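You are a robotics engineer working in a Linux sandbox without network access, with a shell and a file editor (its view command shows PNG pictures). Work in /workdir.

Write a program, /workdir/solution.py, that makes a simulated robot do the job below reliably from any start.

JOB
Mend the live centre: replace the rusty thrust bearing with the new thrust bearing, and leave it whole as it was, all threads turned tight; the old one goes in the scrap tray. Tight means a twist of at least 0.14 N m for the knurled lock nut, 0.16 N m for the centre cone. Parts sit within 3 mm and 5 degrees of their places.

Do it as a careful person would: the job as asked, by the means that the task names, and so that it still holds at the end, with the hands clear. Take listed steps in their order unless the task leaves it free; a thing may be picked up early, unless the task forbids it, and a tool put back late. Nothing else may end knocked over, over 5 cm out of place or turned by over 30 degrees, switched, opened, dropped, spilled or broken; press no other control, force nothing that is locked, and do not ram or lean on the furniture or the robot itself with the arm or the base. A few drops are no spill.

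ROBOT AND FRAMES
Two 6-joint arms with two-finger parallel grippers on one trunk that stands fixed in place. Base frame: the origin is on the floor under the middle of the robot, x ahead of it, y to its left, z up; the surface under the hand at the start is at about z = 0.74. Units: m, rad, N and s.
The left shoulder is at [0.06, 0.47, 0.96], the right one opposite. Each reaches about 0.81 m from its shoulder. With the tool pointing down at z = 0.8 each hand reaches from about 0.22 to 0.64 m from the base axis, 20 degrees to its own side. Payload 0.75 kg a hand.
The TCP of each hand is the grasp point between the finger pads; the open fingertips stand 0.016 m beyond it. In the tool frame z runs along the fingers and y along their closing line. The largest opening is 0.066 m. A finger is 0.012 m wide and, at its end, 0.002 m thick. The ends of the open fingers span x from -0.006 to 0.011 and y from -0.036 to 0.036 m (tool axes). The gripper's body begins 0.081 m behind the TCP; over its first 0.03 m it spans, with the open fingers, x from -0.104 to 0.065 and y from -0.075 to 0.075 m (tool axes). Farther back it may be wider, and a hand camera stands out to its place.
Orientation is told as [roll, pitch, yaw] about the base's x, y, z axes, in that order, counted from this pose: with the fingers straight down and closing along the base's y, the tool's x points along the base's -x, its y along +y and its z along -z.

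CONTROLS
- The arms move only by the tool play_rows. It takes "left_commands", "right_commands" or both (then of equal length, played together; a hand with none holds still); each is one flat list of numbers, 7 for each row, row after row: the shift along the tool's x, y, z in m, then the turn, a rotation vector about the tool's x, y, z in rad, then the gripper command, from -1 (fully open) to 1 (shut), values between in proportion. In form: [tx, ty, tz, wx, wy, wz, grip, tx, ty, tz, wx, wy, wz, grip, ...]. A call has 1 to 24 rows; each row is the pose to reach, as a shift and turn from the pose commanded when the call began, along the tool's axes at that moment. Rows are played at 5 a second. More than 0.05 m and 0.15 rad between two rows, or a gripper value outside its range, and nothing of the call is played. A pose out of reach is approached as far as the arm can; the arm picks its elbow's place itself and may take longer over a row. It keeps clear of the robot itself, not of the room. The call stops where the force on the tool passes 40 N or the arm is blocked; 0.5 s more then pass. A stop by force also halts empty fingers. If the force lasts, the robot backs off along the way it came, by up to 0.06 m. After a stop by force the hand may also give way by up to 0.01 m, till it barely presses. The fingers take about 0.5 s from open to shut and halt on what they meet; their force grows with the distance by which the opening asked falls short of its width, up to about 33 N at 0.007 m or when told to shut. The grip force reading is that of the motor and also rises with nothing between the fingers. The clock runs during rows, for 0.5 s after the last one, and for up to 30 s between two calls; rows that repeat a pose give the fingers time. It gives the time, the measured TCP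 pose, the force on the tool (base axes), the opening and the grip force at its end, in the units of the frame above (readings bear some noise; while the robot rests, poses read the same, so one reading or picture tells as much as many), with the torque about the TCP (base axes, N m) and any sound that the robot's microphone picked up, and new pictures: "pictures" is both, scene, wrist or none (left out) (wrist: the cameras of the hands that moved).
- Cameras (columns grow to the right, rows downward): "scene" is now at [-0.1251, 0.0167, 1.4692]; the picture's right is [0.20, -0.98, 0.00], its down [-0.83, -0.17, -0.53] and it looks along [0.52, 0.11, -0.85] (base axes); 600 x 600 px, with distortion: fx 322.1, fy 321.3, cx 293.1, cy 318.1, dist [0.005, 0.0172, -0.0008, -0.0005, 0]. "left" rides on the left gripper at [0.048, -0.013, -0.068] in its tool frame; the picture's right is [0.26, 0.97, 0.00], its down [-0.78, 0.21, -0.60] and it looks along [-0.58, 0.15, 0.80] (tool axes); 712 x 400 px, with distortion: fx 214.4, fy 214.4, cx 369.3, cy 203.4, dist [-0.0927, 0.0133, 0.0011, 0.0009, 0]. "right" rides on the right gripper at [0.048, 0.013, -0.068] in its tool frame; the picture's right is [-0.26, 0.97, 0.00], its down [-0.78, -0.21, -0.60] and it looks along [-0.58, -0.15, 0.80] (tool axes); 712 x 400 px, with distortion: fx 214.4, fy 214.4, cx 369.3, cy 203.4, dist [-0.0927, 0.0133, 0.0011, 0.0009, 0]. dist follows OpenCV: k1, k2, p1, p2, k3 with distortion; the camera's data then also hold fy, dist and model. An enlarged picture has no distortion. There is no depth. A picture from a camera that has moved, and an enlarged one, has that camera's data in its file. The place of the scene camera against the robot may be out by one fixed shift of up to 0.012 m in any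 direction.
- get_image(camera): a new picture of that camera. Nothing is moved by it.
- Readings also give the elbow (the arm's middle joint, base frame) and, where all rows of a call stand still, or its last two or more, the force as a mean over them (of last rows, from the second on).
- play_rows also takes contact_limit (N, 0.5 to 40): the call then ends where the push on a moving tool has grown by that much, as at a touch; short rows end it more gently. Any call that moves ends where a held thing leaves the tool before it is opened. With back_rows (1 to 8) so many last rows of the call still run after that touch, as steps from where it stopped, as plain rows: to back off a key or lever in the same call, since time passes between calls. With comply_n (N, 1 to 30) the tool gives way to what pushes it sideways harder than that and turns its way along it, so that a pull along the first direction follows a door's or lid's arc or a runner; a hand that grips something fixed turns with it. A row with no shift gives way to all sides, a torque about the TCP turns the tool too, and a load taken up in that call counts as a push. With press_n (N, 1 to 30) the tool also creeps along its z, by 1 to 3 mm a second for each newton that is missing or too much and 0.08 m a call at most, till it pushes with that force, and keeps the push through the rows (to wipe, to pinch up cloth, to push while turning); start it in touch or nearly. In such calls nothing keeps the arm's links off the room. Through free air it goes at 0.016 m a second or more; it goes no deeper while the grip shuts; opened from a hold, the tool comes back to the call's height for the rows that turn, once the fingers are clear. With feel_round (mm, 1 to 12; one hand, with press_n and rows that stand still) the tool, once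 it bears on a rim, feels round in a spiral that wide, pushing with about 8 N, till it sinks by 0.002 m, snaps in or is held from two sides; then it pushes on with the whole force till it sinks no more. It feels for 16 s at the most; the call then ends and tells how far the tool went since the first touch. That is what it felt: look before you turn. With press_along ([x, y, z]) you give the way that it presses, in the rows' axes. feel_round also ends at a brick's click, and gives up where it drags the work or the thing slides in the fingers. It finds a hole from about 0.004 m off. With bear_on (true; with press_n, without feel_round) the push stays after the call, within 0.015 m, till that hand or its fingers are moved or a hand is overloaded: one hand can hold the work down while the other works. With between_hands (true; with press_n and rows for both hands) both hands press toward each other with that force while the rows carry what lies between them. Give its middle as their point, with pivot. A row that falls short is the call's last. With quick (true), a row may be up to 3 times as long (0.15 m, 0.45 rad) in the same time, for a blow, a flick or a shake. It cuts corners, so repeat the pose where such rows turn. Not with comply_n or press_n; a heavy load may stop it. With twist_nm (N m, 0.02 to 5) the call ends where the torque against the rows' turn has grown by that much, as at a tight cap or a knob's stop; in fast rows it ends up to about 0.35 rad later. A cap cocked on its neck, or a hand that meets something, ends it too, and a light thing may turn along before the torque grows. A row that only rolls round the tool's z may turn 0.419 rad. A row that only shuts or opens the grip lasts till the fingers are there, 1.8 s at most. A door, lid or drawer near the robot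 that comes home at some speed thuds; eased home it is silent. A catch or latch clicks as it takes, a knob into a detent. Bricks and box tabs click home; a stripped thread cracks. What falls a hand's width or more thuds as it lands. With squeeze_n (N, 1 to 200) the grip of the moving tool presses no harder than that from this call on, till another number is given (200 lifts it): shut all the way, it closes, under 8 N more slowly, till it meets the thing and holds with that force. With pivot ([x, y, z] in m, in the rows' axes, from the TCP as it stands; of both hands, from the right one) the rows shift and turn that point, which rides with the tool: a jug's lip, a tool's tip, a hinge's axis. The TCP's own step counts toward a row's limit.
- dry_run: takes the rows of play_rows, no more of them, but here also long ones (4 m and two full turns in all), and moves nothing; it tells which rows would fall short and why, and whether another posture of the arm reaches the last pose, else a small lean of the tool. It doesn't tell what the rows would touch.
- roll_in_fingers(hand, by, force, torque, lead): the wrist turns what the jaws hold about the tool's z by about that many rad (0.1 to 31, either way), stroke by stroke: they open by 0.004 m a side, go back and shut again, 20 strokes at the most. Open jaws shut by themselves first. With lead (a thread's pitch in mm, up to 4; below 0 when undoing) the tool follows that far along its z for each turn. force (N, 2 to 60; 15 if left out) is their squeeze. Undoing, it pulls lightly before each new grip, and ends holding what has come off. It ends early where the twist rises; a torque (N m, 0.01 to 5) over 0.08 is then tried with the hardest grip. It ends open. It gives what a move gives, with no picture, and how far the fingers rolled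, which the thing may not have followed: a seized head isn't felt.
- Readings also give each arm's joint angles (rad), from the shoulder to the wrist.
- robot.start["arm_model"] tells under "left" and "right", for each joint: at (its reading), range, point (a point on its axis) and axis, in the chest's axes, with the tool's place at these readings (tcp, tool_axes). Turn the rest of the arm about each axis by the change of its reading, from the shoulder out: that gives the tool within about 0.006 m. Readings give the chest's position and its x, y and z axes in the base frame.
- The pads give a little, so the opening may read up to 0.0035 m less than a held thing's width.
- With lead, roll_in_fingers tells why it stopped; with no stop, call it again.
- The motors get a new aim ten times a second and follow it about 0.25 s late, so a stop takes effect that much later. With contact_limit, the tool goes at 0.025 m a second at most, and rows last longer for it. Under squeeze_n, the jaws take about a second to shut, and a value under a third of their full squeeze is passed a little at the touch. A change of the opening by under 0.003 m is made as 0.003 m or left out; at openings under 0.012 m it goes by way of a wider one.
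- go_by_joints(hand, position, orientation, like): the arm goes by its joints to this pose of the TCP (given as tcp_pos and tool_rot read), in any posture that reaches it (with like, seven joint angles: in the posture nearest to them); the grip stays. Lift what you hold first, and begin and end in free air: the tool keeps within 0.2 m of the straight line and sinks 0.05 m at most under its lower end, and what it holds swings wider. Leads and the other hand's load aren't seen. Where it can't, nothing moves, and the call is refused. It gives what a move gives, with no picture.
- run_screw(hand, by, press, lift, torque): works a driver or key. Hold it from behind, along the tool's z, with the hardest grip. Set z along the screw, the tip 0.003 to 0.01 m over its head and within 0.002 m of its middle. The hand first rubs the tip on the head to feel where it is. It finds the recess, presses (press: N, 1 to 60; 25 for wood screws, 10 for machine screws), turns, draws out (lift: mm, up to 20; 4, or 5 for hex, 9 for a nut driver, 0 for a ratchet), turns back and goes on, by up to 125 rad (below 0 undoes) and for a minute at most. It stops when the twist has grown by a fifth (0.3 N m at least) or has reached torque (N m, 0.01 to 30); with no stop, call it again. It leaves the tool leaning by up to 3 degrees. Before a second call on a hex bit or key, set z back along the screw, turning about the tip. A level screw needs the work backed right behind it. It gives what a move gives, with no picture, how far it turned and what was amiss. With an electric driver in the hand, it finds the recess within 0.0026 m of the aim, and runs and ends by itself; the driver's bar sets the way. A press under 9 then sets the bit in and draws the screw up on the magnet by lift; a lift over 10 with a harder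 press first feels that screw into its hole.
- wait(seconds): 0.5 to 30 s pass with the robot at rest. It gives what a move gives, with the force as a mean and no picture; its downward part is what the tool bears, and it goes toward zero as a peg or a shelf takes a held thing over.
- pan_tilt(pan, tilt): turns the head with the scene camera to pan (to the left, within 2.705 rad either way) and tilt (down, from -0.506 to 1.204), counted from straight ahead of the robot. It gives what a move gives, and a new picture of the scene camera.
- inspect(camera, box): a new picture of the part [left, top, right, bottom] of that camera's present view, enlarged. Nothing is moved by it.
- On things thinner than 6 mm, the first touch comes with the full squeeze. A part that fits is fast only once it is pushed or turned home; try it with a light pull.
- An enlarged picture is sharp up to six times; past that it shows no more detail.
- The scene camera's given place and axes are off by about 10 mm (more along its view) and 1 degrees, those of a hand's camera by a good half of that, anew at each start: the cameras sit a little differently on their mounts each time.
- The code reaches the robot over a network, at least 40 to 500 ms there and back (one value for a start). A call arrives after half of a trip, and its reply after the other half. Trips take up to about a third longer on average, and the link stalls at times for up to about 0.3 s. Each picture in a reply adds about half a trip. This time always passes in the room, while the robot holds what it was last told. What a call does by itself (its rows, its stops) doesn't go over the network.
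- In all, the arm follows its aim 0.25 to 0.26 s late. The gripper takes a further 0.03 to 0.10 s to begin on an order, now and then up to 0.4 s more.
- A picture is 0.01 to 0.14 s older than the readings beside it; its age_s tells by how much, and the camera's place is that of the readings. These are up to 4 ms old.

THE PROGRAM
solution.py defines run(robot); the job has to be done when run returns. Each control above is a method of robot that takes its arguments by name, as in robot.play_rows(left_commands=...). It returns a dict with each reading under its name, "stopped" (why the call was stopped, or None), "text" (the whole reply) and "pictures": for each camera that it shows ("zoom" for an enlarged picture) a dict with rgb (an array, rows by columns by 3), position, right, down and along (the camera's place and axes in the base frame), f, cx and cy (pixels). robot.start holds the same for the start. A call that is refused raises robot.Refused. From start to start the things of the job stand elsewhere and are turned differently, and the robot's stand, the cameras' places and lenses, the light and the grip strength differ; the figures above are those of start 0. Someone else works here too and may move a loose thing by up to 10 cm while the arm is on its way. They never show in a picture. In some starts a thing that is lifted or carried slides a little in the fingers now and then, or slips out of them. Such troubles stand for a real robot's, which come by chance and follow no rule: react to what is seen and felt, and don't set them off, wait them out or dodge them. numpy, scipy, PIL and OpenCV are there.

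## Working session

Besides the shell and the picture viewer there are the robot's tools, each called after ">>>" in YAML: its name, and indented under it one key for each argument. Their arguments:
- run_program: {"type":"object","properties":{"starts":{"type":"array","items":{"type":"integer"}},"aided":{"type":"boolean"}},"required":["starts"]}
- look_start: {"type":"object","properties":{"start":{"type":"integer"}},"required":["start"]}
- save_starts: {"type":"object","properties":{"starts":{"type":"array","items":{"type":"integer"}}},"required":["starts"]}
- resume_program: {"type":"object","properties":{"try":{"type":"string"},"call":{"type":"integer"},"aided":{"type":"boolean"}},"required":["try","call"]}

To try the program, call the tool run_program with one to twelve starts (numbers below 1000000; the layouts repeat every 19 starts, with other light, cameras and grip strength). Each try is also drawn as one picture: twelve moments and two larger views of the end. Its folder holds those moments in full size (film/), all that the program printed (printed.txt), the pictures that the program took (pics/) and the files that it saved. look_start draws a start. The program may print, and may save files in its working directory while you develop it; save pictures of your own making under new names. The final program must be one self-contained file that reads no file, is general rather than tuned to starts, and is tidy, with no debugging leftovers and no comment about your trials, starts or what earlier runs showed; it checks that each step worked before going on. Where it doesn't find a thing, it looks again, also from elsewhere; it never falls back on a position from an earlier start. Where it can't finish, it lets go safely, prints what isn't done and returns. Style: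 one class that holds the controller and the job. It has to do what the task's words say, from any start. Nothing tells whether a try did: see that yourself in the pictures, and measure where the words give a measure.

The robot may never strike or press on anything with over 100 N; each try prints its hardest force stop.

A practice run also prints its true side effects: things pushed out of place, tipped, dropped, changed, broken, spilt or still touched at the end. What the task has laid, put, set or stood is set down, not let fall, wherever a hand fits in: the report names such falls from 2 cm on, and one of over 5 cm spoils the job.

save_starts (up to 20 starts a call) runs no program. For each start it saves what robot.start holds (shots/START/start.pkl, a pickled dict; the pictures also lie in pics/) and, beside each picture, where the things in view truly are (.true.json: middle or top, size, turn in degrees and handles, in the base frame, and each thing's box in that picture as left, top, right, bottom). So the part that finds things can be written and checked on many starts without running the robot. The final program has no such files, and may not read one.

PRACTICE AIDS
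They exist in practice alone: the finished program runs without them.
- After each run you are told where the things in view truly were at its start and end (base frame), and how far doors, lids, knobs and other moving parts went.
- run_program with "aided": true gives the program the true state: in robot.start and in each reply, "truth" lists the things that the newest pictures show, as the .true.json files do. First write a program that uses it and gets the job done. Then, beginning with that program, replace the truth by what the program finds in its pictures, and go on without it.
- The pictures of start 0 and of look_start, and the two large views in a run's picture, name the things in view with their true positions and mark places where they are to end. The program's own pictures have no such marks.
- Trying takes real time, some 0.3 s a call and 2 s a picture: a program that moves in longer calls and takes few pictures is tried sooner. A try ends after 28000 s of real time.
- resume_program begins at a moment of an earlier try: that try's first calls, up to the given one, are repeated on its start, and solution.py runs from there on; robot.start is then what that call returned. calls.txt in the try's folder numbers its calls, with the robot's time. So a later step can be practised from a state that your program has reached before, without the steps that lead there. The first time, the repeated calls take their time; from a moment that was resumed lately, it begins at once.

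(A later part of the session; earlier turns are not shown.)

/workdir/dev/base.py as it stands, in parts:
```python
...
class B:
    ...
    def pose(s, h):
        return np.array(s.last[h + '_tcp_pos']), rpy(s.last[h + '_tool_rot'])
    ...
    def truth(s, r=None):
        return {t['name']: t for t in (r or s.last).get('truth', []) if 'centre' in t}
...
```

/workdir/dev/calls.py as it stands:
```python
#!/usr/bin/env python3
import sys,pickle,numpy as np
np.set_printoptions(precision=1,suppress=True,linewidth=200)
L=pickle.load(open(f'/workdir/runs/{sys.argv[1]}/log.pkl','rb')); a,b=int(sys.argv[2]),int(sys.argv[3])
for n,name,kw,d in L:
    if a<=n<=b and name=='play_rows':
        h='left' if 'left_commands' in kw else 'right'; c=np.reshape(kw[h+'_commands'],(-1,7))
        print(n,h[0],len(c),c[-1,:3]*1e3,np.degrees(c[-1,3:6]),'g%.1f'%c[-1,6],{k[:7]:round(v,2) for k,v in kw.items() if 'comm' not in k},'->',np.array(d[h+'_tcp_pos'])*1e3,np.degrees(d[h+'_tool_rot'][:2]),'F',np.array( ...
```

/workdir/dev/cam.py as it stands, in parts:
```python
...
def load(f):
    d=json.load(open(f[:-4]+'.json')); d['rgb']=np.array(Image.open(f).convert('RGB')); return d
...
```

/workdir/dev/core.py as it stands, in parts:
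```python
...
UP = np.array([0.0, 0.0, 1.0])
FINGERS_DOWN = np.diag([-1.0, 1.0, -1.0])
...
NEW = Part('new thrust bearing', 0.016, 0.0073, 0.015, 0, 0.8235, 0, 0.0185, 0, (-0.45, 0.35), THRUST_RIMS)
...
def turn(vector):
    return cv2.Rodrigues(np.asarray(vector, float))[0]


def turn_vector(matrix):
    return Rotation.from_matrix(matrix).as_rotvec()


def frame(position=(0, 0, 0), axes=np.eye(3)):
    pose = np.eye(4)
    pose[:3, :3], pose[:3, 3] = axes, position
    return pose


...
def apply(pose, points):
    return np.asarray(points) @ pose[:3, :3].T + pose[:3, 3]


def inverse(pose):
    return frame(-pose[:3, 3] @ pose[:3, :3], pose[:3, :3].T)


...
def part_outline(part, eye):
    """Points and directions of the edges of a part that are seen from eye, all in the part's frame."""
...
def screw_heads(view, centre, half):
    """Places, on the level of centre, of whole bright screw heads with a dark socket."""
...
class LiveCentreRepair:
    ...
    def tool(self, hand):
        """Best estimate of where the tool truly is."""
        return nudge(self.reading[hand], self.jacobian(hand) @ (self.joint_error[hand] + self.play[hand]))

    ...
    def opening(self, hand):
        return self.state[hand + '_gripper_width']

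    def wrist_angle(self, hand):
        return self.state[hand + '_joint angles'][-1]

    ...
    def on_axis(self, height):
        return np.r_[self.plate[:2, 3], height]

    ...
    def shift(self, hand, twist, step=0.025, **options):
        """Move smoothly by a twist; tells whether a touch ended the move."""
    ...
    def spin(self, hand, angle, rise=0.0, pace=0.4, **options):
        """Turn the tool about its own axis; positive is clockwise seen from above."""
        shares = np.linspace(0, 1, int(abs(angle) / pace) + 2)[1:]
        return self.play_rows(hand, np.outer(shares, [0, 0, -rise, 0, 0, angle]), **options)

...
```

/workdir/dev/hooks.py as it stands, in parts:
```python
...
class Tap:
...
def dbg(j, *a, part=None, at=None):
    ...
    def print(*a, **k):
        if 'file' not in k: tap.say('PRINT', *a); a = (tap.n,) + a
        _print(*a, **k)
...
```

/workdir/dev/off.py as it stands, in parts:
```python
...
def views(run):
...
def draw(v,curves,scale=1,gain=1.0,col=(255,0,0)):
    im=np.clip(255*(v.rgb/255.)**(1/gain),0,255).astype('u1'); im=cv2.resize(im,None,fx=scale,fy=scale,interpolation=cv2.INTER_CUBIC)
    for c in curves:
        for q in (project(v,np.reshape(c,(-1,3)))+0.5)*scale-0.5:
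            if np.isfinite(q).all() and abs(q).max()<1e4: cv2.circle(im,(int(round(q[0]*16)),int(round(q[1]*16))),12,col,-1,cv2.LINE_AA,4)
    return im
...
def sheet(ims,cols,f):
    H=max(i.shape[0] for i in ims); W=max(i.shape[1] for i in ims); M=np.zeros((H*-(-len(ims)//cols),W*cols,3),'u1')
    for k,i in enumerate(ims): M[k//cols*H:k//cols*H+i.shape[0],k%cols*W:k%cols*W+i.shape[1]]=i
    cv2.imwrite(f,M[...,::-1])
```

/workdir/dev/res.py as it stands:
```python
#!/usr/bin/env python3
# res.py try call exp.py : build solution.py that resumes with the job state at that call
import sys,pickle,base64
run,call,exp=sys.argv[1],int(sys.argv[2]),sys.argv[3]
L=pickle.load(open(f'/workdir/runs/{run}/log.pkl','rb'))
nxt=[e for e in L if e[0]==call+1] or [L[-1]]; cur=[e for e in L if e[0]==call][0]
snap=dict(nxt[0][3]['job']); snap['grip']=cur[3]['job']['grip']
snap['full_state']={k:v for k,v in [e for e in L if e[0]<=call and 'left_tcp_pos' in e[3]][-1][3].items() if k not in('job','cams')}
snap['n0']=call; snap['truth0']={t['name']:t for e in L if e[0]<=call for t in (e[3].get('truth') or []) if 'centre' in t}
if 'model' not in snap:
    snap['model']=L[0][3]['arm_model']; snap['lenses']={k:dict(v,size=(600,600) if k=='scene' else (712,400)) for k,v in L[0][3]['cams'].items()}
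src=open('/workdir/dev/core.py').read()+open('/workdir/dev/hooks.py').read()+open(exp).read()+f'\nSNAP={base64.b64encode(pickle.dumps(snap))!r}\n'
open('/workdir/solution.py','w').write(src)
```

View /tmp/s.png

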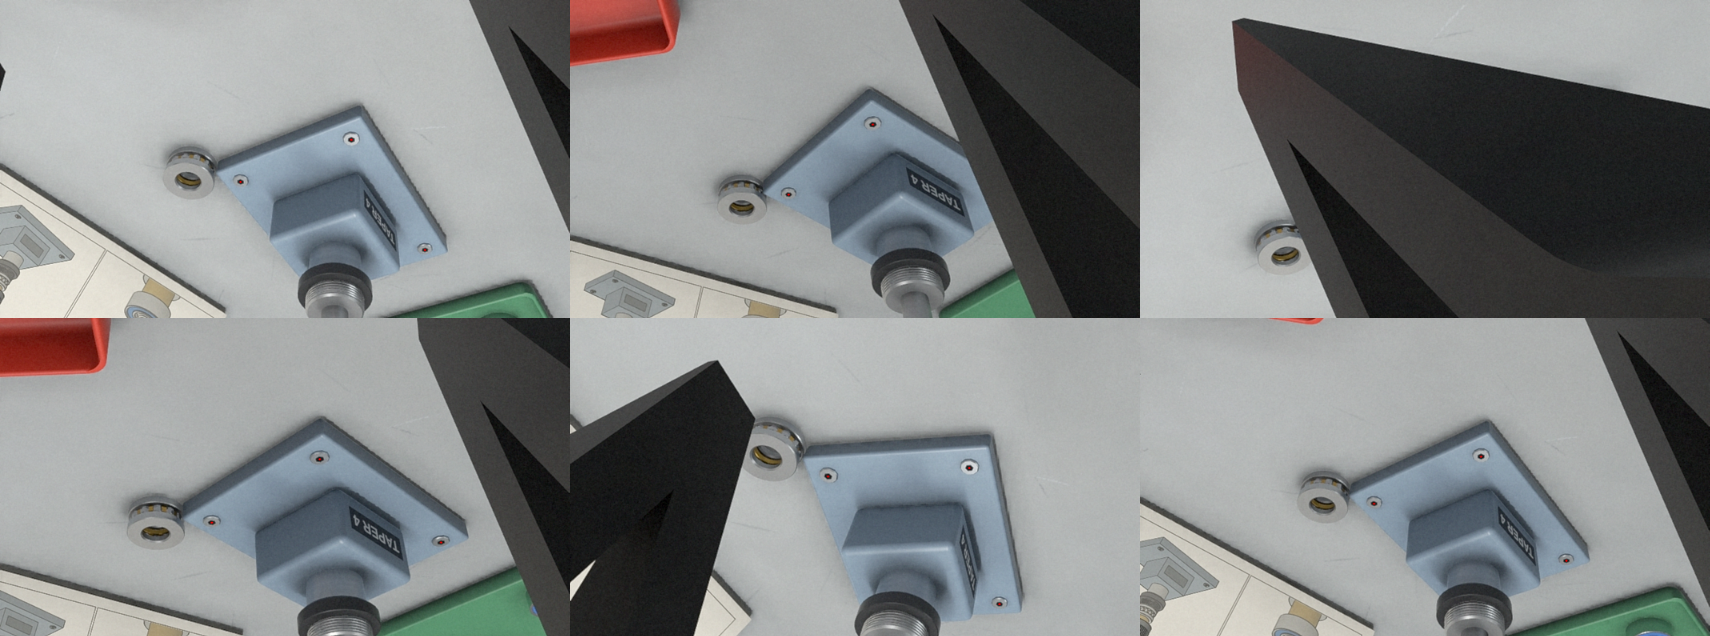

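```bash
cd /workdir; cat > /tmp/a.py <<'E'
import sys; sys.path.insert(0,'/workdir/dev')
from off import *
for run,a,b in (('021_start3',283,297),('021_start0',0,0),('021_start7',0,0)):
    V=views(run)
    if not a:
        a=int([l for l in open(f'/workdir/runs/{run}/dbg.txt') if 'mount right' in l][0].split()[0]); b=a+13
    for n in V:
        if a<n<=b:
            j,v=V[n]()
            if v.camera!='right': continue
            heads=screw_heads(v,j.on_axis(.755),.16)
            print(run,n,(apply(inverse(j.plate),heads)[:,:2]*1e3).round(0).tolist() if len(heads) else [])
E
python3 /tmp/a.py; grep -h 'joints right' runs/021*/dbg.txt
```

```text
021_start3 284 [[29.0, -23.0], [-48.0, -21.0], [-47.0, 96.0]]
021_start3 286 [[29.0, -25.0], [-47.0, -24.0]]
021_start3 288 []
021_start3 290 [[36.0, -25.0], [-40.0, -22.0], [-36.0, 96.0]]
021_start3 292 [[29.0, -23.0], [-48.0, -22.0], [-48.0, 95.0]]
021_start3 294 [[30.0, -25.0], [-46.0, -23.0], [-44.0, 95.0]]
021_start0 318 [[-41.0, -64.0], [34.0, -57.0], [-51.0, 37.0]]
021_start0 320 [[-41.0, -59.0], [34.0, -52.0], [-52.0, 42.0]]
021_start0 322 [[-38.0, -58.0], [37.0, -51.0]]
021_start0 324 [[-43.0, -63.0], [32.0, -55.0], [-55.0, 36.0]]
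021_start0 326 [[-39.0, -64.0], [-48.0, 37.0]]
021_start0 328 [[-41.0, -62.0], [34.0, -55.0], [-51.0, 39.0]]
021_start7 233 [[40.0, -49.0], [-36.0, -45.0], [-31.0, 65.0]]
021_start7 235 [[39.0, -50.0], [-37.0, -46.0], [-31.0, 63.0]]
021_start7 237 [[37.0, -50.0], [-39.0, -46.0]]
021_start7 239 [[42.0, -49.0], [-34.0, -45.0], [-27.0, 67.0]]
021_start7 241 [[40.0, -49.0], [-36.0, -45.0], [-32.0, 65.0]]
021_start7 243 [[-38.0, -53.0], [38.0, -53.0], [-38.0, 53.0]]
243 joints right [-0.1  0.4 -0.6] [ 0.3  0.6 -1.  -1.5  1.3 -2.1] [0.3746 0.1332] cost 9 [3, 3, 3, 3, 3] 
```

```bash
cd /workdir; grep -v -e '  locate' -e '  align' runs/021_start7/dbg.txt | cut -c1-170 | grep -v -e leaflet -e ' tray ' | sed -n 1,75p
```

```text
12 mount left [-6.8171  8.1895  1.2844] [ 0.0393  0.0243 -0.2683] 106 
26 joints left [-0.   0.1 -0.2] [ 1.  -0.1  0.3 -3.1  1.3 -1.5] [0.3746 0.1332] cost 6 [3, 3, 3, 3, 3] 
32 see scene new thrust bearing [ 0.324  -0.0815  0.74  ] score 0.44 warm -0.04 TRUE z 0.7395 tilt 0 err [ 5.4 -0.7  0.5]
32 STEP take_off centre cone 0  t 43 real 43
49   grasp centre cone 0.0416 TRUE z 0.8130 tilt 0
54   grasp centre cone 0.0418 TRUE z 0.8150 tilt 0
64   grasp centre cone 0.0403 TRUE z 0.8160 tilt 0
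69   grasp centre cone 0.0418 TRUE z 0.8170 tilt 0
72   pull 0.0224 TRUE z 0.8400 tilt 0
74   hold centre cone [ 0.9  0.  36.4] 0.35 [ 1.4  0.  36.7] 0.41 tip 0.5 TRUE z 0.8920 tilt 0 err [ 0.9 -0.2 -0.1]
74 put left centre cone [0.3679 0.4208 0.744 ] yaw -1.20 lean 0.0 gap 0.022 cost -0.23 
81   down True -0.0018 TRUE z 0.7440 tilt 0
85 see left centre cone [0.3681 0.4191 0.7419] score 0.34 warm -0.02 TRUE z 0.7440 tilt 0 err [-1.5 -1.1 -2.1]
85 STEP take_off knurled lock nut 0  t 143 real 117
99   grasp knurled lock nut 0.0257 TRUE z 0.8635 tilt 0
104   grasp knurled lock nut 0.0259 TRUE z 0.8645 tilt 0
109   grasp knurled lock nut 0.0252 TRUE z 0.8655 tilt 0
114   grasp knurled lock nut 0.0259 TRUE z 0.8675 tilt 0
119   grasp knurled lock nut 0.0254 TRUE z 0.8685 tilt 0
124   grasp knurled lock nut 0.0257 TRUE z 0.8695 tilt 0
129   grasp knurled lock nut 0.0256 TRUE z 0.8715 tilt 0
132   pull 0.0177 TRUE z 0.8905 tilt 0
133   hold knurled lock nut [ 0.8  0.  19. ] 0.39 [ 1.4  0.  18.6] 0.4 tip 1.4 TRUE z 0.8905 tilt 0 err [0.3 0.4 0.2]
133 put left knurled lock nut [0.3709 0.2968 0.744 ] yaw -1.55 lean 0.0 gap 0.025 cost 0.13 
141   down True -0.0011 TRUE z 0.7435 tilt 0
145 see left knurled lock nut [0.3688 0.2972 0.7436] score 0.42 warm -0.02 TRUE z 0.7435 tilt 0 err [-0.8 -1.1  0.1]
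145 STEP take_off sealed ball bearing 0  t 253 real 189
158   grasp sealed ball bearing 0.0301 TRUE z 0.8525 tilt 0
161   hold sealed ball bearing [ 1.6  0.  16.4] 0.54 [ 1.7  0.  16.4] 0.54 tip 0.6 TRUE z 0.8935 tilt 0 err [1.3 0.3 1.4]
161 put left sealed ball bearing [0.3224 0.3576 0.744 ] yaw -1.44 lean 0.0 gap 0.002 cost 0.76 
162 SOUND heard: thud
162 play_rows STOPPED stopped in row 10 (left hand): the held thing left the tool; the commanded pose is now the measured one
162 PRINT Trouble: the sealed ball bearing slipped out of the fingers.
162 STEP take_off sealed ball bearing 1  t 280 real 206
167 see scene new thrust bearing [ 0.3239 -0.0816  0.74  ] score 0.45 warm -0.04 TRUE z 0.7395 tilt 0 err [ 5.3 -0.9  0.5]
168 see scene centre cone [0.3626 0.42   0.744 ] score 0.41 warm -0.08 TRUE z 0.7440 tilt 0 err [-7.  -0.2  0. ]
169 see scene knurled lock nut [0.3671 0.299  0.744 ] score 0.53 warm -0.07 TRUE z 0.7435 tilt 0 err [-2.5  0.8  0.5]
170 see scene sealed ball bearing [0.3097 0.3097 0.744 ] score 0.02 warm -0.24 TRUE z 0.7435 tilt 0 err [-96.9 -11.5   0.5]
170 STEP take_off brass spacer 0  t 286 real 217
184   grasp brass spacer 0.0214 TRUE z 0.8380 tilt 0
187   hold brass spacer [ 2.4  0.  18.4] 0.56 [ 2.4  0.  18.4] 0.56 tip 0.0 TRUE z 0.8910 tilt 0 err [0.9 1.1 1.4]
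187 put left brass spacer [0.4165 0.3602 0.744 ] yaw -0.04 lean 0.0 gap 0.003 cost 0.69 
193   down True -0.0005 TRUE z 0.7440 tilt 0
197 see left brass spacer [0.4142 0.3598 0.7436] score 0.61 warm 1.02 TRUE z 0.7440 tilt 0 err [-1.4 -0.5 -0.4]
197 STEP scrap rusty thrust bearing 0  t 332 real 248
212   grasp rusty thrust bearing 0.0302 TRUE z 0.8235 tilt 0
215   hold rusty thrust bearing [ 1.4  0.  17.9] 0.63 [ 1.3  0.  18. ] 0.67 tip -1.0 TRUE z 0.8905 tilt 0 err [0.6 0.4 1. ]
215 put left rusty thrust bearing [0.26 0.02 0.74] yaw -1.15 lean 0.0 gap 0.037 cost 0.00 
220   down True 0.0024 TRUE z 0.7405 tilt 1
224 see left rusty thrust bearing [0.2569 0.0213 0.743 ] score 0.67 warm 0.69 TRUE z 0.7395 tilt 0 err [ 0.3 -0.9  3.5]
224 pick right rusty thrust bearing [0.2569 0.0213 0.74  ] yaw 1.19 lean 0.0 gap 0.042 cost 0.00 
232 mount right [ 2.8173  1.4853 -1.6012] [ 0.1014  0.1321 -0.581 ] 105 
243 joints right [-0.1  0.4 -0.6] [ 0.3  0.6 -1.  -1.5  1.3 -2.1] [0.3746 0.1332] cost 9 [3, 3, 3, 3, 3] 
248 see right rusty thrust bearing [0.2594 0.0212 0.7391] score 0.59 warm 0.70 TRUE z 0.7395 tilt 0 err [ 2.8 -1.  -0.4]
251 see right rusty thrust bearing [0.2595 0.0207 0.7395] score 0.59 warm 0.67 TRUE z 0.7395 tilt 0 err [ 2.9 -1.5  0. ]
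251   pick [-0.2 -0.3 -4.6] [-0.2  0.4 -0.3] 
253 see right rusty thrust bearing [0.2594 0.0209 0.7394] score 0.57 warm 0.67 TRUE z 0.7395 tilt 0 err [ 2.8 -1.3 -0.1]
253   pick [ 1.2 -0.7  0.9] [-0.  -0.2  0.3] 
255   grasp rusty thrust bearing 0.031 TRUE z 0.7405 tilt 0
257   hold rusty thrust bearing [ 2.9 -0.4 18. ] 0.52 [ 2.5 -0.4 18.2] 0.57 tip -1.4 TRUE z 0.7575 tilt 0 err [ 3.1 -0.8 -0.7]
257 put right rusty thrust bearing [ 0.462  -0.1345  0.744 ] yaw 0.05 lean 0.0 gap 0.016 cost 0.22 
264   down True -0.0002 TRUE z 0.7445 tilt 1
268 see right rusty thrust bearing [ 0.4596 -0.1348  0.7439] score 0.47 warm 0.70 TRUE z 0.7435 tilt 0 err [ 4.  -2.   0.4]
268 STEP fit new thrust bearing 0  t 451 real 320
268 pick left new thrust bearing [ 0.3239 -0.0816  0.74  ] yaw -1.12 lean 0.2 gap 0.034 cost 0.20 
277 see left new thrust bearing [ 0.3188 -0.0805  0.7436] score 0.39 warm -0.01 TRUE z 0.7395 tilt 0 err [0.2 0.3 4.1]
280 see left new thrust bearing [ 0.319  -0.081   0.7429] score 0.47 warm -0.01 TRUE z 0.7395 tilt 0 err [ 0.4 -0.2  3.4]
280   pick [ 2.6  1.9 -5.4] [ 0.4 -0.1  0.3] 
282 see left new thrust bearing [ 0.319  -0.0811  0.743 ] score 0.48 warm -0.01 TRUE z 0.7395 tilt 0 err [ 0.4 -0.4  3.5]
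282   pick [0.1 0.2 0.6] [-0.  -0.  -0.1] 
284   grasp new thrust bearing 0.0302 TRUE z 0.7405 tilt 0
286   hold new thrust bearing [ 5.6 -0.1 19.7] 0.4 [ 5.5 -0.1 19.8] 0.41 tip -0.5 TRUE z 0.7565 tilt 0 err [ 0.5 -0.9  3.3]
292   hold new thrust bearing [ 6.   0.  22.4] 0.48 [ 6.1  0.  22.3] 0.52 tip 1.4 TRUE z 0.8925 tilt 1 err [0.8 0.2 1. ]
300   hold new thrust bearing [ 6.3 -0.1 22. ] 0.49 [ 6.2 -0.1 22. ] 0.5 tip -0.5 TRUE z 0.8855 tilt 0 err [0.5 0.6 1. ]
303   hold new thrust bearing [ 6.   0.  22.4] 0.48 [ 6.1  0.  22.3] 0.48 tip 0.5 TRUE z 0.8595 tilt 1 err [ 1.  -0.2  1.1]
```

```bash
cd /workdir; grep -v -e '  locate' -e '  align' runs/021_start7/dbg.txt | cut -c1-170 | grep -v -e leaflet -e ' tray ' | sed -n 76,100p; python3 dev/calls.py 021_start7 158 163 | cut -c1-200
cat > /tmp/a.py <<'E'
import sys; sys.path.insert(0,'/workdir/dev')
from off import *
ims=[]
for run in ('021_start7','021_start10'):
    V=views(run)
    ns=[int(l.split()[0]) for l in open(f'/workdir/runs/{run}/dbg.txt') if 'see left new' in l and 'TRUE z 0.82' in l][:3]
    for n in ns:
        j,v=V[n]()
        p=frame(j.on_axis(NEW.seat))
        pts,_=part_outline(NEW,apply(inverse(p),v.pose[:3,3]))
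        print(run,n,v.rgb.shape,j.tool('left')[:3,3])
        ims.append(cv2.resize(draw(v,[apply(p,pts)],gain=1.3),None,fx=.8,fy=.8))
sheet(ims,3,'/tmp/s.png')
E
python3 /tmp/a.py
```

```text
303   pushed 5 0.8606 TRUE z 0.8595 tilt 1
306   hold new thrust bearing [ 6.   0.  22.4] 0.28 [ 6.2  0.  22.3] 0.28 tip 0.5 TRUE z 0.8235 tilt 2 err [ 0.7 -0.1  0.6]
306   pushed 6 0.8241 TRUE z 0.8235 tilt 2
310 see left new thrust bearing [0.3746 0.1332 0.8251] score 0.15 warm -0.01 TRUE z 0.8235 tilt 0 err [0.  0.  1.6]
310 PRINT Trouble: the new thrust bearing is not seen on its seat.
310 STEP fit new thrust bearing 1  t 516 real 361
315 see left new thrust bearing [0.3746 0.1332 0.825 ] score 0.29 warm 0.01 TRUE z 0.8235 tilt 0 err [0.  0.  1.5]
319 see scene centre cone [0.3626 0.42   0.744 ] score 0.42 warm -0.07 TRUE z 0.7440 tilt 0 err [-7.  -0.2  0. ]
320 see scene knurled lock nut [0.3671 0.299  0.744 ] score 0.53 warm -0.07 TRUE z 0.7435 tilt 0 err [-2.5  0.8  0.5]
321 see scene brass spacer [0.4103 0.3619 0.744 ] score 0.66 warm 0.94 TRUE z 0.7440 tilt 0 err [-5.3  1.7  0. ]
322 see scene rusty thrust bearing [ 0.4621 -0.1309  0.744 ] score 0.68 warm 0.66 TRUE z 0.7435 tilt 0 err [6.5 1.9 0.5]
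324 see left new thrust bearing [0.3746 0.1332 0.8242] score 0.19 warm -0.01 TRUE z 0.8235 tilt 0 err [0.  0.  0.7]
324 PRINT Trouble: the new thrust bearing is not seen on its seat.
324 STEP fit new thrust bearing 2  t 527 real 373
329 see left new thrust bearing [0.3746 0.1332 0.8261] score 0.26 warm 0.01 TRUE z 0.8235 tilt 0 err [0.  0.  2.6]
333 see scene centre cone [0.3626 0.42   0.744 ] score 0.42 warm -0.07 TRUE z 0.7440 tilt 0 err [-7.  -0.2  0. ]
334 see scene knurled lock nut [0.3671 0.299  0.744 ] score 0.53 warm -0.08 TRUE z 0.7435 tilt 0 err [-2.5  0.8  0.5]
335 see scene brass spacer [0.4104 0.3619 0.744 ] score 0.65 warm 0.94 TRUE z 0.7440 tilt 0 err [-5.2  1.7  0. ]
336 see scene rusty thrust bearing [ 0.4621 -0.1309  0.744 ] score 0.68 warm 0.66 TRUE z 0.7435 tilt 0 err [6.5 1.9 0.5]
339 see scene new thrust bearing [0.4001 0.321  0.744 ] score 0.54 warm -1.03 TRUE z 0.8235 tilt 0 err [ 25.5 187.8 -79.5]
340 see scene new thrust bearing [0.4096 0.3267 0.744 ] score 0.23 warm -0.21 TRUE z 0.8235 tilt 0 err [ 35.  193.5 -79.5]
341 see scene new thrust bearing [0.4227 0.1423 0.751 ] score 0.20 warm -0.09 TRUE z 0.8235 tilt 0 err [ 48.1   9.1 -72.5]
342 see scene new thrust bearing [0.4407 0.1464 0.74  ] score 0.23 warm -0.06 TRUE z 0.8235 tilt 0 err [ 66.2  13.1 -83.5]
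343 see scene new thrust bearing [ 0.4218 -0.0921  0.744 ] score 0.16 warm 1.10 TRUE z 0.8235 tilt 0 err [  47.2 -225.4  -79.5]
348 see left new thrust bearing [0.4034 0.3247 0.744 ] score 0.57 warm -0.92 TRUE z 0.8235 tilt 0 err [ 28.8 191.4 -79.5]
158 l 2 [0. 0. 0.] [0. 0. 0.] g1.0 {'squeeze': 200} -> [379.1 125.  871.1] [-2.9 -1.5] F [ 0.4 -0.1  0.3] Tz 0.01 w 0.0301 j6 0.023 
159 l 1 [-2.6  0.3 -6.9] [-0.1 -0.8 -0.2] g1.0 {} -> [379.2 124.7 872.5] [-2.9 -1.4] F [-1.5  0.7 -3. ] Tz 0.01 w 0.0301 j6 0.024 
160 l 9 [ -0.6   0.2 -41.2] [-0.  -0.2 -0. ] g1.0 {'contact': 8} -> [379.9 124.8 911.7] [-2.9 -1.7] F [ 3.1 -4.3 -1.5] Tz -0.02 w 0.0301 j6 0.03 
162 l 12 [205.  114.8   3.1] [ 0.6  0.8 36.5] g1.0 {} -> [322.9 306.1 903.5] [-2.  -3.7] F [-0.9  0.2  0.4] Tz 0.05 w 0.0 j6 -0.808 in row 10 
163 l 4 [ -2.3   1.9 -32.9] [-0.8 -0.6 -0.2] g1.0 {} -> [323.4 307.2 930.9] [-1.9 -3.5] F [ 0.7 -0.1 -2.8] Tz 0.0 w 0.0 j6 -0.794 
021_start7 310 (398, 712, 3) [0.3779 0.1316 0.8486]
021_start7 315 (398, 712, 3) [0.3758 0.1323 0.9135]
021_start7 324 (398, 712, 3) [0.2744 0.5007 1.0519]
```

View /tmp/s.png

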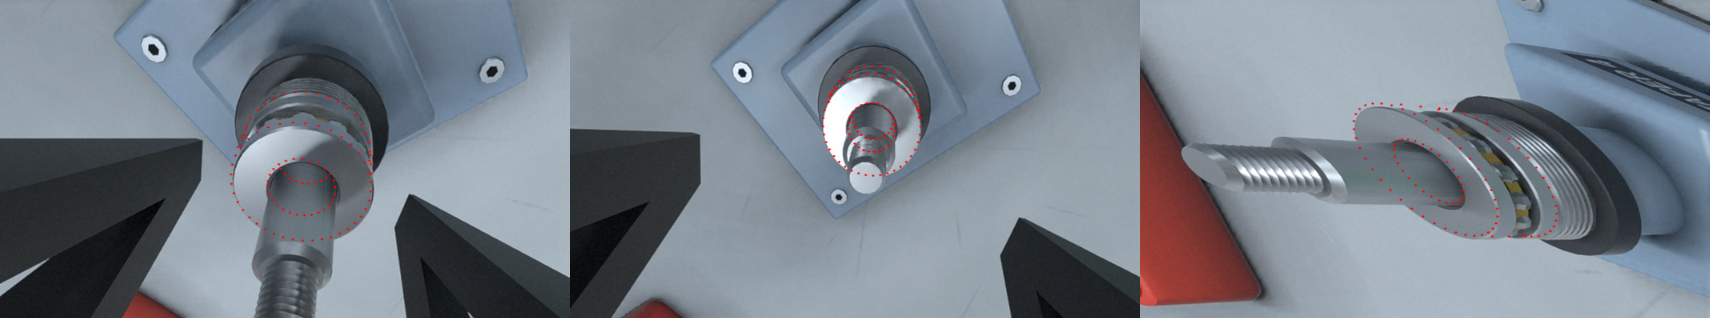

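```bash
cd /workdir; cat > dev/x1.py <<'E'
def go(j, tap):
    def show(tag):
        j.call('get_image', camera='scene')
        t = tap.truth['centre cone']
        print(tag, np.array(j.state['left_tcp_pos']), 'j6', j.wrist_angle('left'), 'Tz', j.state['left_ft_torque'][2], 'w', j.opening('left'), {k: t[k] for k in t if k in ('centre', 'tilt', 'turn', 'yaw')})
    show('start')
    for k in range(8):
        s = j.spin('left', -0.05 if k < 4 else -0.3, pace=0.1, twist_nm=0.45); show(('ccw', s))
        if s: break
    for k in range(3):
        j.shift('left', np.r_[0.008 * UP, 0, 0, 0], step=0.004); show('pull')
E
python3 dev/res.py 021_start0 102 dev/x1.py
```

```text
(no output)
```

>>> resume_program:
  try: "021_start0"
  call: 102
  aided: true

```text
start 0: the program ran to its end; ended at 174 s after 23 calls; force stops 0; side effects: centre cone is still touched; picture: runs/022_start0/film.png
truly, at the start (base frame, m): thrust bearing middle [0.309, 0.144, 0.747], turned 104.0 degrees; centre cone middle [0.43, 0.13, 0.865], turned -90.0 degrees; scrap tray top [0.423, -0.107, 0.744], turned 67.0 degrees; scrap tray middle [0.423, -0.107, 0.755], turned 67.0 degrees; green parts tray middle [0.43, 0.355, 0.746], turned -90.0 degrees
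truly, at the end (base frame, m): thrust bearing middle [0.309, 0.144, 0.747], turned 104.0 degrees; centre cone middle [0.429, 0.129, 0.885], turned 144.0 degrees; rusty thrust bearing middle [0.43, 0.13, 0.831], turned -96.0 degrees; scrap tray top [0.423, -0.107, 0.744], turned 67.0 degrees; green parts tray middle [0.43, 0.355, 0.746], turned -90.0 degrees; leaflet middle [0.704, 0.122, 0.873], turned -100.0 degrees; scrap tray middle [0.423, -0.107, 0.755], turned 67.0 degrees
103 start [0.4284 0.129  0.8525] j6 -2.74 Tz 0.01 w 0.0403 {'centre': [0.43, 0.13, 0.87], 'yaw': 85.0, 'tilt': 0}
105 ('ccw', False) [0.4282 0.1289 0.8524] j6 -2.709 Tz -0.15 w 0.0403 {'centre': [0.43, 0.13, 0.87], 'yaw': 87.0, 'tilt': 0}
107 ('ccw', False) [0.4282 0.1288 0.8524] j6 -2.705 Tz -0.62 w 0.0403 {'centre': [0.43, 0.13, 0.87], 'yaw': 87.0, 'tilt': 0}
109 ('ccw', False) [0.4282 0.1288 0.8525] j6 -2.676 Tz -0.74 w 0.0405 {'centre': [0.43, 0.13, 0.87], 'yaw': 87.0, 'tilt': 0}
111 ('ccw', False) [0.4283 0.1287 0.8525] j6 -2.632 Tz -0.77 w 0.0409 {'centre': [0.43, 0.13, 0.87], 'yaw': 87.0, 'tilt': 0}
113 ('ccw', False) [0.4347 0.1299 0.8532] j6 -2.293 Tz -0.42 w 0.0401 {'centre': [0.43, 0.13, 0.87], 'yaw': 87.0, 'tilt': 0}
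115 ('ccw', False) [0.4342 0.132  0.8533] j6 -1.939 Tz -0.01 w 0.0395 {'centre': [0.429, 0.13, 0.87], 'yaw': 110.0, 'tilt': 1}
117 ('ccw', False) [0.4337 0.1331 0.8532] j6 -1.644 Tz 0.01 w 0.0395 {'centre': [0.429, 0.129, 0.87], 'yaw': 127.0, 'tilt': 0}
119 ('ccw', False) [0.4326 0.1345 0.853 ] j6 -1.349 Tz -0.08 w 0.0395 {'centre': [0.43, 0.129, 0.87], 'yaw': 144.0, 'tilt': 0}
121 pull [0.4321 0.1341 0.8557] j6 -1.346 Tz 0.04 w 0.0395 {'centre': [0.43, 0.129, 0.873], 'yaw': 144.0, 'tilt': 1}
123 pull [0.4312 0.1344 0.8596] j6 -1.346 Tz 0.03 w 0.0395 {'centre': [0.429, 0.129, 0.876], 'yaw': 144.0, 'tilt': 1}
125 pull [0.4313 0.1342 0.8679] j6 -1.346 Tz 0.0 w 0.0395 {'centre': [0.429, 0.129, 0.885], 'yaw': 144.0, 'tilt': 1}
```

```bash
cd /workdir; cat > dev/x1.py <<'E'
def go(j, tap):
    def show(tag):
        j.call('get_image', camera='scene')
        t = tap.truth['centre cone']
        print(tag, np.array(j.state['left_tcp_pos']), 'j6', j.wrist_angle('left'), 'Tz', j.state['left_ft_torque'][2], 'w', j.opening('left'), j.state['left_force'], {k: t[k] for k in t if k in ('centre', 'tilt', 'turn', 'yaw')})
    show('start')
    for k in range(4):
        j.shift('left', np.r_[0.008 * UP, 0, 0, 0], step=0.004); show('pull')
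        if j.state['left_tcp_pos'][2] > 0.86: return
    for k in range(8):
        s = j.spin('left', -0.05 if k < 4 else -0.3, pace=0.1, twist_nm=0.45); show(('ccw', s))
        if j.state['left_tcp_pos'][2] > 0.86: return
E
python3 dev/res.py 021_start0 102 dev/x1.py
```

```text
(no output)
```

>>> resume_program:
  try: "021_start0"
  call: 102
  aided: true

```text
start 0: the program ran to its end; ended at 164 s after 5 calls; force stops 0; side effects: centre cone is still touched; picture: runs/023_start0/film.png
truly, at the start (base frame, m): thrust bearing middle [0.309, 0.144, 0.747], turned 104.0 degrees; centre cone middle [0.43, 0.13, 0.865], turned -90.0 degrees; scrap tray top [0.423, -0.107, 0.744], turned 67.0 degrees; scrap tray middle [0.423, -0.107, 0.755], turned 67.0 degrees; green parts tray middle [0.43, 0.355, 0.746], turned -90.0 degrees
truly, at the end (base frame, m): thrust bearing middle [0.309, 0.144, 0.747], turned 104.0 degrees; centre cone middle [0.429, 0.13, 0.878], turned 85.0 degrees; scrap tray top [0.423, -0.107, 0.744], turned 67.0 degrees; green parts tray middle [0.43, 0.355, 0.746], turned -90.0 degrees; scrap tray middle [0.423, -0.107, 0.755], turned 67.0 degrees; leaflet middle [0.704, 0.122, 0.873], turned -100.0 degrees
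103 start [0.4284 0.129  0.8525] j6 -2.74 Tz 0.01 w 0.0403 [0.0, -0.4, -0.8] {'centre': [0.43, 0.13, 0.87], 'yaw': 85.0, 'tilt': 0}
105 pull [0.428  0.1291 0.8563] j6 -2.74 Tz 0.0 w 0.0403 [-0.3, -0.5, -7.5] {'centre': [0.43, 0.13, 0.874], 'yaw': 85.0, 'tilt': 1}
107 pull [0.4274 0.1296 0.8608] j6 -2.74 Tz -0.01 w 0.0403 [2.6, -3.1, -8.2] {'centre': [0.429, 0.13, 0.878], 'yaw': 85.0, 'tilt': 1}
```

```bash
cd /workdir; cat > /tmp/a.py <<'E'
import sys,pickle; sys.path.insert(0,'/workdir/dev')
from off import *
def rp(d,h): return frame(d[h+'_tcp_pos'],Rotation.from_euler('xyz',d[h+'_tool_rot']).as_matrix()@FINGERS_DOWN)
for run in ('021_start7','021_start3'):
    L=pickle.load(open(f'/workdir/runs/{run}/log.pkl','rb'))
    C={h:rp(L[0][3],h) for h in ('left','right')}; E=[]
    for n,name,kw,d in L:
        if name!='play_rows': continue
        h='left' if 'left_commands' in kw else 'right'; c=np.reshape(kw[h+'_commands'],(-1,7))[-1]
        C[h]=rp(d,h) if d['stopped'] else C[h]@frame(c[:3],turn(c[3:6]))
        r=rp(d,h); E.append((n,h=='left',*((C[h][:3,3]-r[:3,3])*1e3),*np.degrees(turn_vector(C[h][:3,:3]@r[:3,:3].T))))
    E=np.array(E)
    for k in range(0,len(E),40): print(run,E[k,0],'max',np.abs(E[k:k+40,2:]).max(0).round(1),'mean',E[k:k+40,2:].mean(0).round(1))
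E
python3 /tmp/a.py
```

```text
021_start7 2.0 max [3.3 3.  6.5 1.2 0.8 0.9] mean [ 0.6 -0.1  1.3  0.  -0.3  0. ]
021_start7 69.0 max [ 5.9  4.  17.4  1.7  1.9  0.9] mean [ 2.  -1.1  6.7 -0.7 -0.6  0.1]
021_start7 120.0 max [ 7.7  5.6 16.5  2.   1.5  0.6] mean [ 1.9 -1.6  5.7 -0.9 -0.6 -0.1]
021_start7 179.0 max [ 6.5  5.5 15.6  2.   1.5  0.6] mean [ 1.1 -1.1  4.5 -0.5 -0.5  0.1]
021_start7 234.0 max [ 4.7  5.5 18.8  1.8  1.5  0.7] mean [-0.7 -0.5  3.5  0.2 -0.5 -0. ]
021_start7 289.0 max [ 3.2  2.9 10.7  1.1  1.4  0.7] mean [ 0.9 -0.4  1.4  0.2 -0.2 -0.1]
021_start7 396.0 max [703.4 741.  388.6  10.7   9.2 162.9] mean [-174.3 -293.   134.4    2.7   -0.6    2.1]
021_start7 485.0 max [929.1 557.8 842.   15.5  11.7 178.4] mean [-396.9  -57.5  343.2    2.2   -2.9  -32.5]
021_start7 568.0 max [321.1 207.2 896.2   6.7   4.3 153.2] mean [-284.5  162.8  839.2   -3.1   -1.1   56.9]
021_start3 2.0 max [ 2.7  3.2 12.5  1.1  1.5  0.7] mean [-0.4  0.   2.8 -0.3 -0.3  0. ]
021_start3 67.0 max [ 8.7  5.8 22.9  1.5  2.1  1.4] mean [ 1.   0.3  4.   0.2 -0.1 -0.4]
021_start3 130.0 max [ 1.9  3.4 13.9  1.   1.3  1.6] mean [-0.3 -0.1  1.5 -0.   0.1 -0.7]
021_start3 182.0 max [ 6.5  5.5 19.   1.7  2.2  0.6] mean [ 1.4 -1.4  3.4 -0.4 -0.7 -0.1]
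021_start3 239.0 max [ 8.3  7.2 18.   2.3  1.7  0.7] mean [ 1.5 -2.   3.7 -0.3 -0.5 -0.2]
021_start3 296.0 max [ 3.   3.2 11.5  1.2  1.2  0.3] mean [ 0.1  0.2  4.2  0.4 -0.6 -0.1]
021_start3 379.0 max [ 2.8  2.3 10.3  1.   1.1  0.4] mean [ 0.1  0.3  3.3  0.3 -0.6 -0.1]
021_start3 469.0 max [ 2.5  2.6 10.5  1.2  1.   0.4] mean [ 0.3  0.2  3.9  0.5 -0.6 -0.1]
021_start3 552.0 max [1.7 3.1 7.5 1.  0.9 0.3] mean [ 0.   0.2  3.3  0.3 -0.5 -0. ]
```

```bash
cd /workdir; cat >> /tmp/a.py <<'E'
    if run=='021_start7':
        k=np.nonzero(np.abs(E[:,2:5]).max(1)>30)[0][0]; print(E[k-2:k+4].round(1))
E
python3 /tmp/a.py | sed -n 10,16p; grep -n STOPPED runs/021_start7/dbg.txt | cut -c1-200; head -c 1500 runs/021_start7/calls.txt | tail -n 5 | cut -c1-200
```

```text
[[ 396.     0.     1.7   -1.5   -0.5    0.4   -0.1   -0.2]
 [ 403.     0.     1.    -1.2   -0.3    0.5   -0.4    8.2]
 [ 404.     0.   -44.6 -147.2   40.6    1.8   -3.2   85.3]
 [ 405.     0.    87.  -225.7   70.8    1.9   -6.   162.9]
 [ 412.     0.    87.8 -226.5   70.2    1.6    1.   -21.9]
 [ 413.     0.   -20.7 -330.7  101.9    2.4   -1.6   55.1]]
021_start3 2.0 max [ 2.7  3.2 12.5  1.1  1.5  0.7] mean [-0.4  0.   2.8 -0.3 -0.3  0. ]
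85:162 play_rows STOPPED stopped in row 10 (left hand): the held thing left the tool; the commanded pose is now the measured one
74 121.9 s inspect
75 125.0 s play_rows
76 128.5 s play_rows
77 130.0 s play_rows
78 132.6 s play_r
```

```bash
cd /workdir; python3 dev/calls.py 021_start7 385 414 | cut -c1-220; python3 - <<'E'
import pickle
L=pickle.load(open('/workdir/runs/021_start7/log.pkl','rb'))
for n,name,kw,d in L:
    if n in (396,403,404,405): print(n,d['right_joint angles'],[k for k in d if k not in L[0][3]])
print(L[0][3]['arm_model']['right']['range'], L[0][3]['arm_model']['left']['range'])
E
```

```text
385 r 2 [0. 0. 0.] [0. 0. 0.] g1.0 {'squeeze': 200} -> [ 285.  -398.4 1061.3] [ 2.3 -1. ] F [-2.8 -1.  -2.2] Tz 0.05 w 0.0 j6 0.033 
386 r 13 [-109.1  241.6   68. ] [ 0.8  0.3 -0.9] g1.0 {} -> [ 337.1 -136.7 1005.8] [ 1.1 -0.9] F [-3.9 -3.5 -1.7] Tz -0.02 w 0.0 j6 0.621 
393 r 1 [ 1.  -1.8 -2.9] [-0.3 -0.3 -0.1] g1.0 {} -> [ 337.3 -136.7 1006.2] [ 1.  -0.9] F [-0.4  0.9 -1.7] Tz 0.0 w 0.0 j6 0.621 
394 r 2 [0. 0. 0.] [0. 0. 0.] g1.0 {'squeeze': 200} -> [ 337.3 -136.7 1006.3] [ 1.  -0.9] F [ 0.6 -0.7 -1.4] Tz 0.0 w 0.0 j6 0.621 
395 r 15 [-43.1  -2.8   7.5] [ -0.7   0.4 -60.4] g1.0 {} -> [ 378.  -128.8 1001.3] [ 0.3 -1.6] F [-4.7 -4.4 -2.4] Tz 0.0 w 0.0 j6 -0.494 
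396 r 15 [-17.7 -37.3   4.1] [ -0.7  -0.  -60.2] g1.0 {} -> [ 419.5 -121.   997.6] [-0.6 -1.4] F [-0.5 -1.   0.4] Tz -0.04 w 0.0 j6 -1.599 
403 r 4 [ 0.  0. -0.] [  0.    0.  -91.6] g1.0 {} -> [ 420.2 -121.3  997.4] [-1.5  0.4] F [-0.7 -2.  -0.2] Tz -0.03 w 0.0 j6 -3.051 
404 r 19 [-139.4   65.5  -43.1] [ -0.1   1.  -77.7] g1.0 {} -> [ 417.8 -122.9  995.4] [-1.3  0.4] F [7.  6.7 1.6] Tz -0.04 w 0.0 j6 -3.06 
405 r 19 [-137.1   64.   -35.3] [ -0.2   0.3 -77.7] g1.0 {} -> [ 416.5 -123.2  996.1] [-1.3  0.4] F [7.4 6.8 1.4] Tz 0.04 w 0.0 j6 -3.06 
412 r 8 [ 0.  0. -0.] [   0.     0.  -175.3] g1.0 {} -> [ 415.7 -122.4  996.7] [-1.1  0.5] F [6.6 6.1 1.2] Tz -0.01 w 0.0 j6 -3.06 
413 r 19 [-135.5   64.4  -35.6] [ -0.    0.4 -77.3] g1.0 {} -> [ 414.4 -121.9  996.4] [-0.6  0.5] F [4.6 4.1 0.1] Tz -0.02 w 0.0 j6 -3.06 
414 r 19 [-135.8   64.1  -35. ] [ -0.    1.1 -77.3] g1.0 {} -> [ 413.8 -121.7  996.8] [-0.6  0.6] F [6.2 5.8 1.3] Tz 0.01 w 0.0 j6 -3.06 
396 [0.761, 0.513, 0.0, 1.04, 0.023, 1.578, -1.599] ["right joints allow a turn about the tool's z of", 'job']
403 [0.759, 0.513, 0.0, 1.042, 0.024, 1.576, -3.051] ['right hand out of reach, approached as far as the arm can', "right joints allow a turn about the tool's z of", 'job']
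404 [0.761, 0.503, 0.0, 1.065, 0.021, 1.564, -3.06] ['right hand out of reach, approached as far as the arm can', "right joints allow a turn about the tool's z of", 'job']
405 [0.763, 0.497, 0.0, 1.07, 0.021, 1.564, -3.06] ['right hand out of reach, approached as far as the arm can', "right joints allow a turn about the tool's z of", 'job']
[[-3.05433, 3.05433], [-1.81514, 1.22173], [0.0, 0.0], [0.03491, 3.10669], [-3.05433, 3.05433], [-1.8326, 2.19911], [-3.05433, 3.05433]] [[-3.05433, 3.05433], [-1.81514, 1.22173], [0.0, 0.0], [0.03491, 3.10669], [-3.05433, 3.05433], [-1.8326, 2.19911], [-3.05433, 3.05433]]
```

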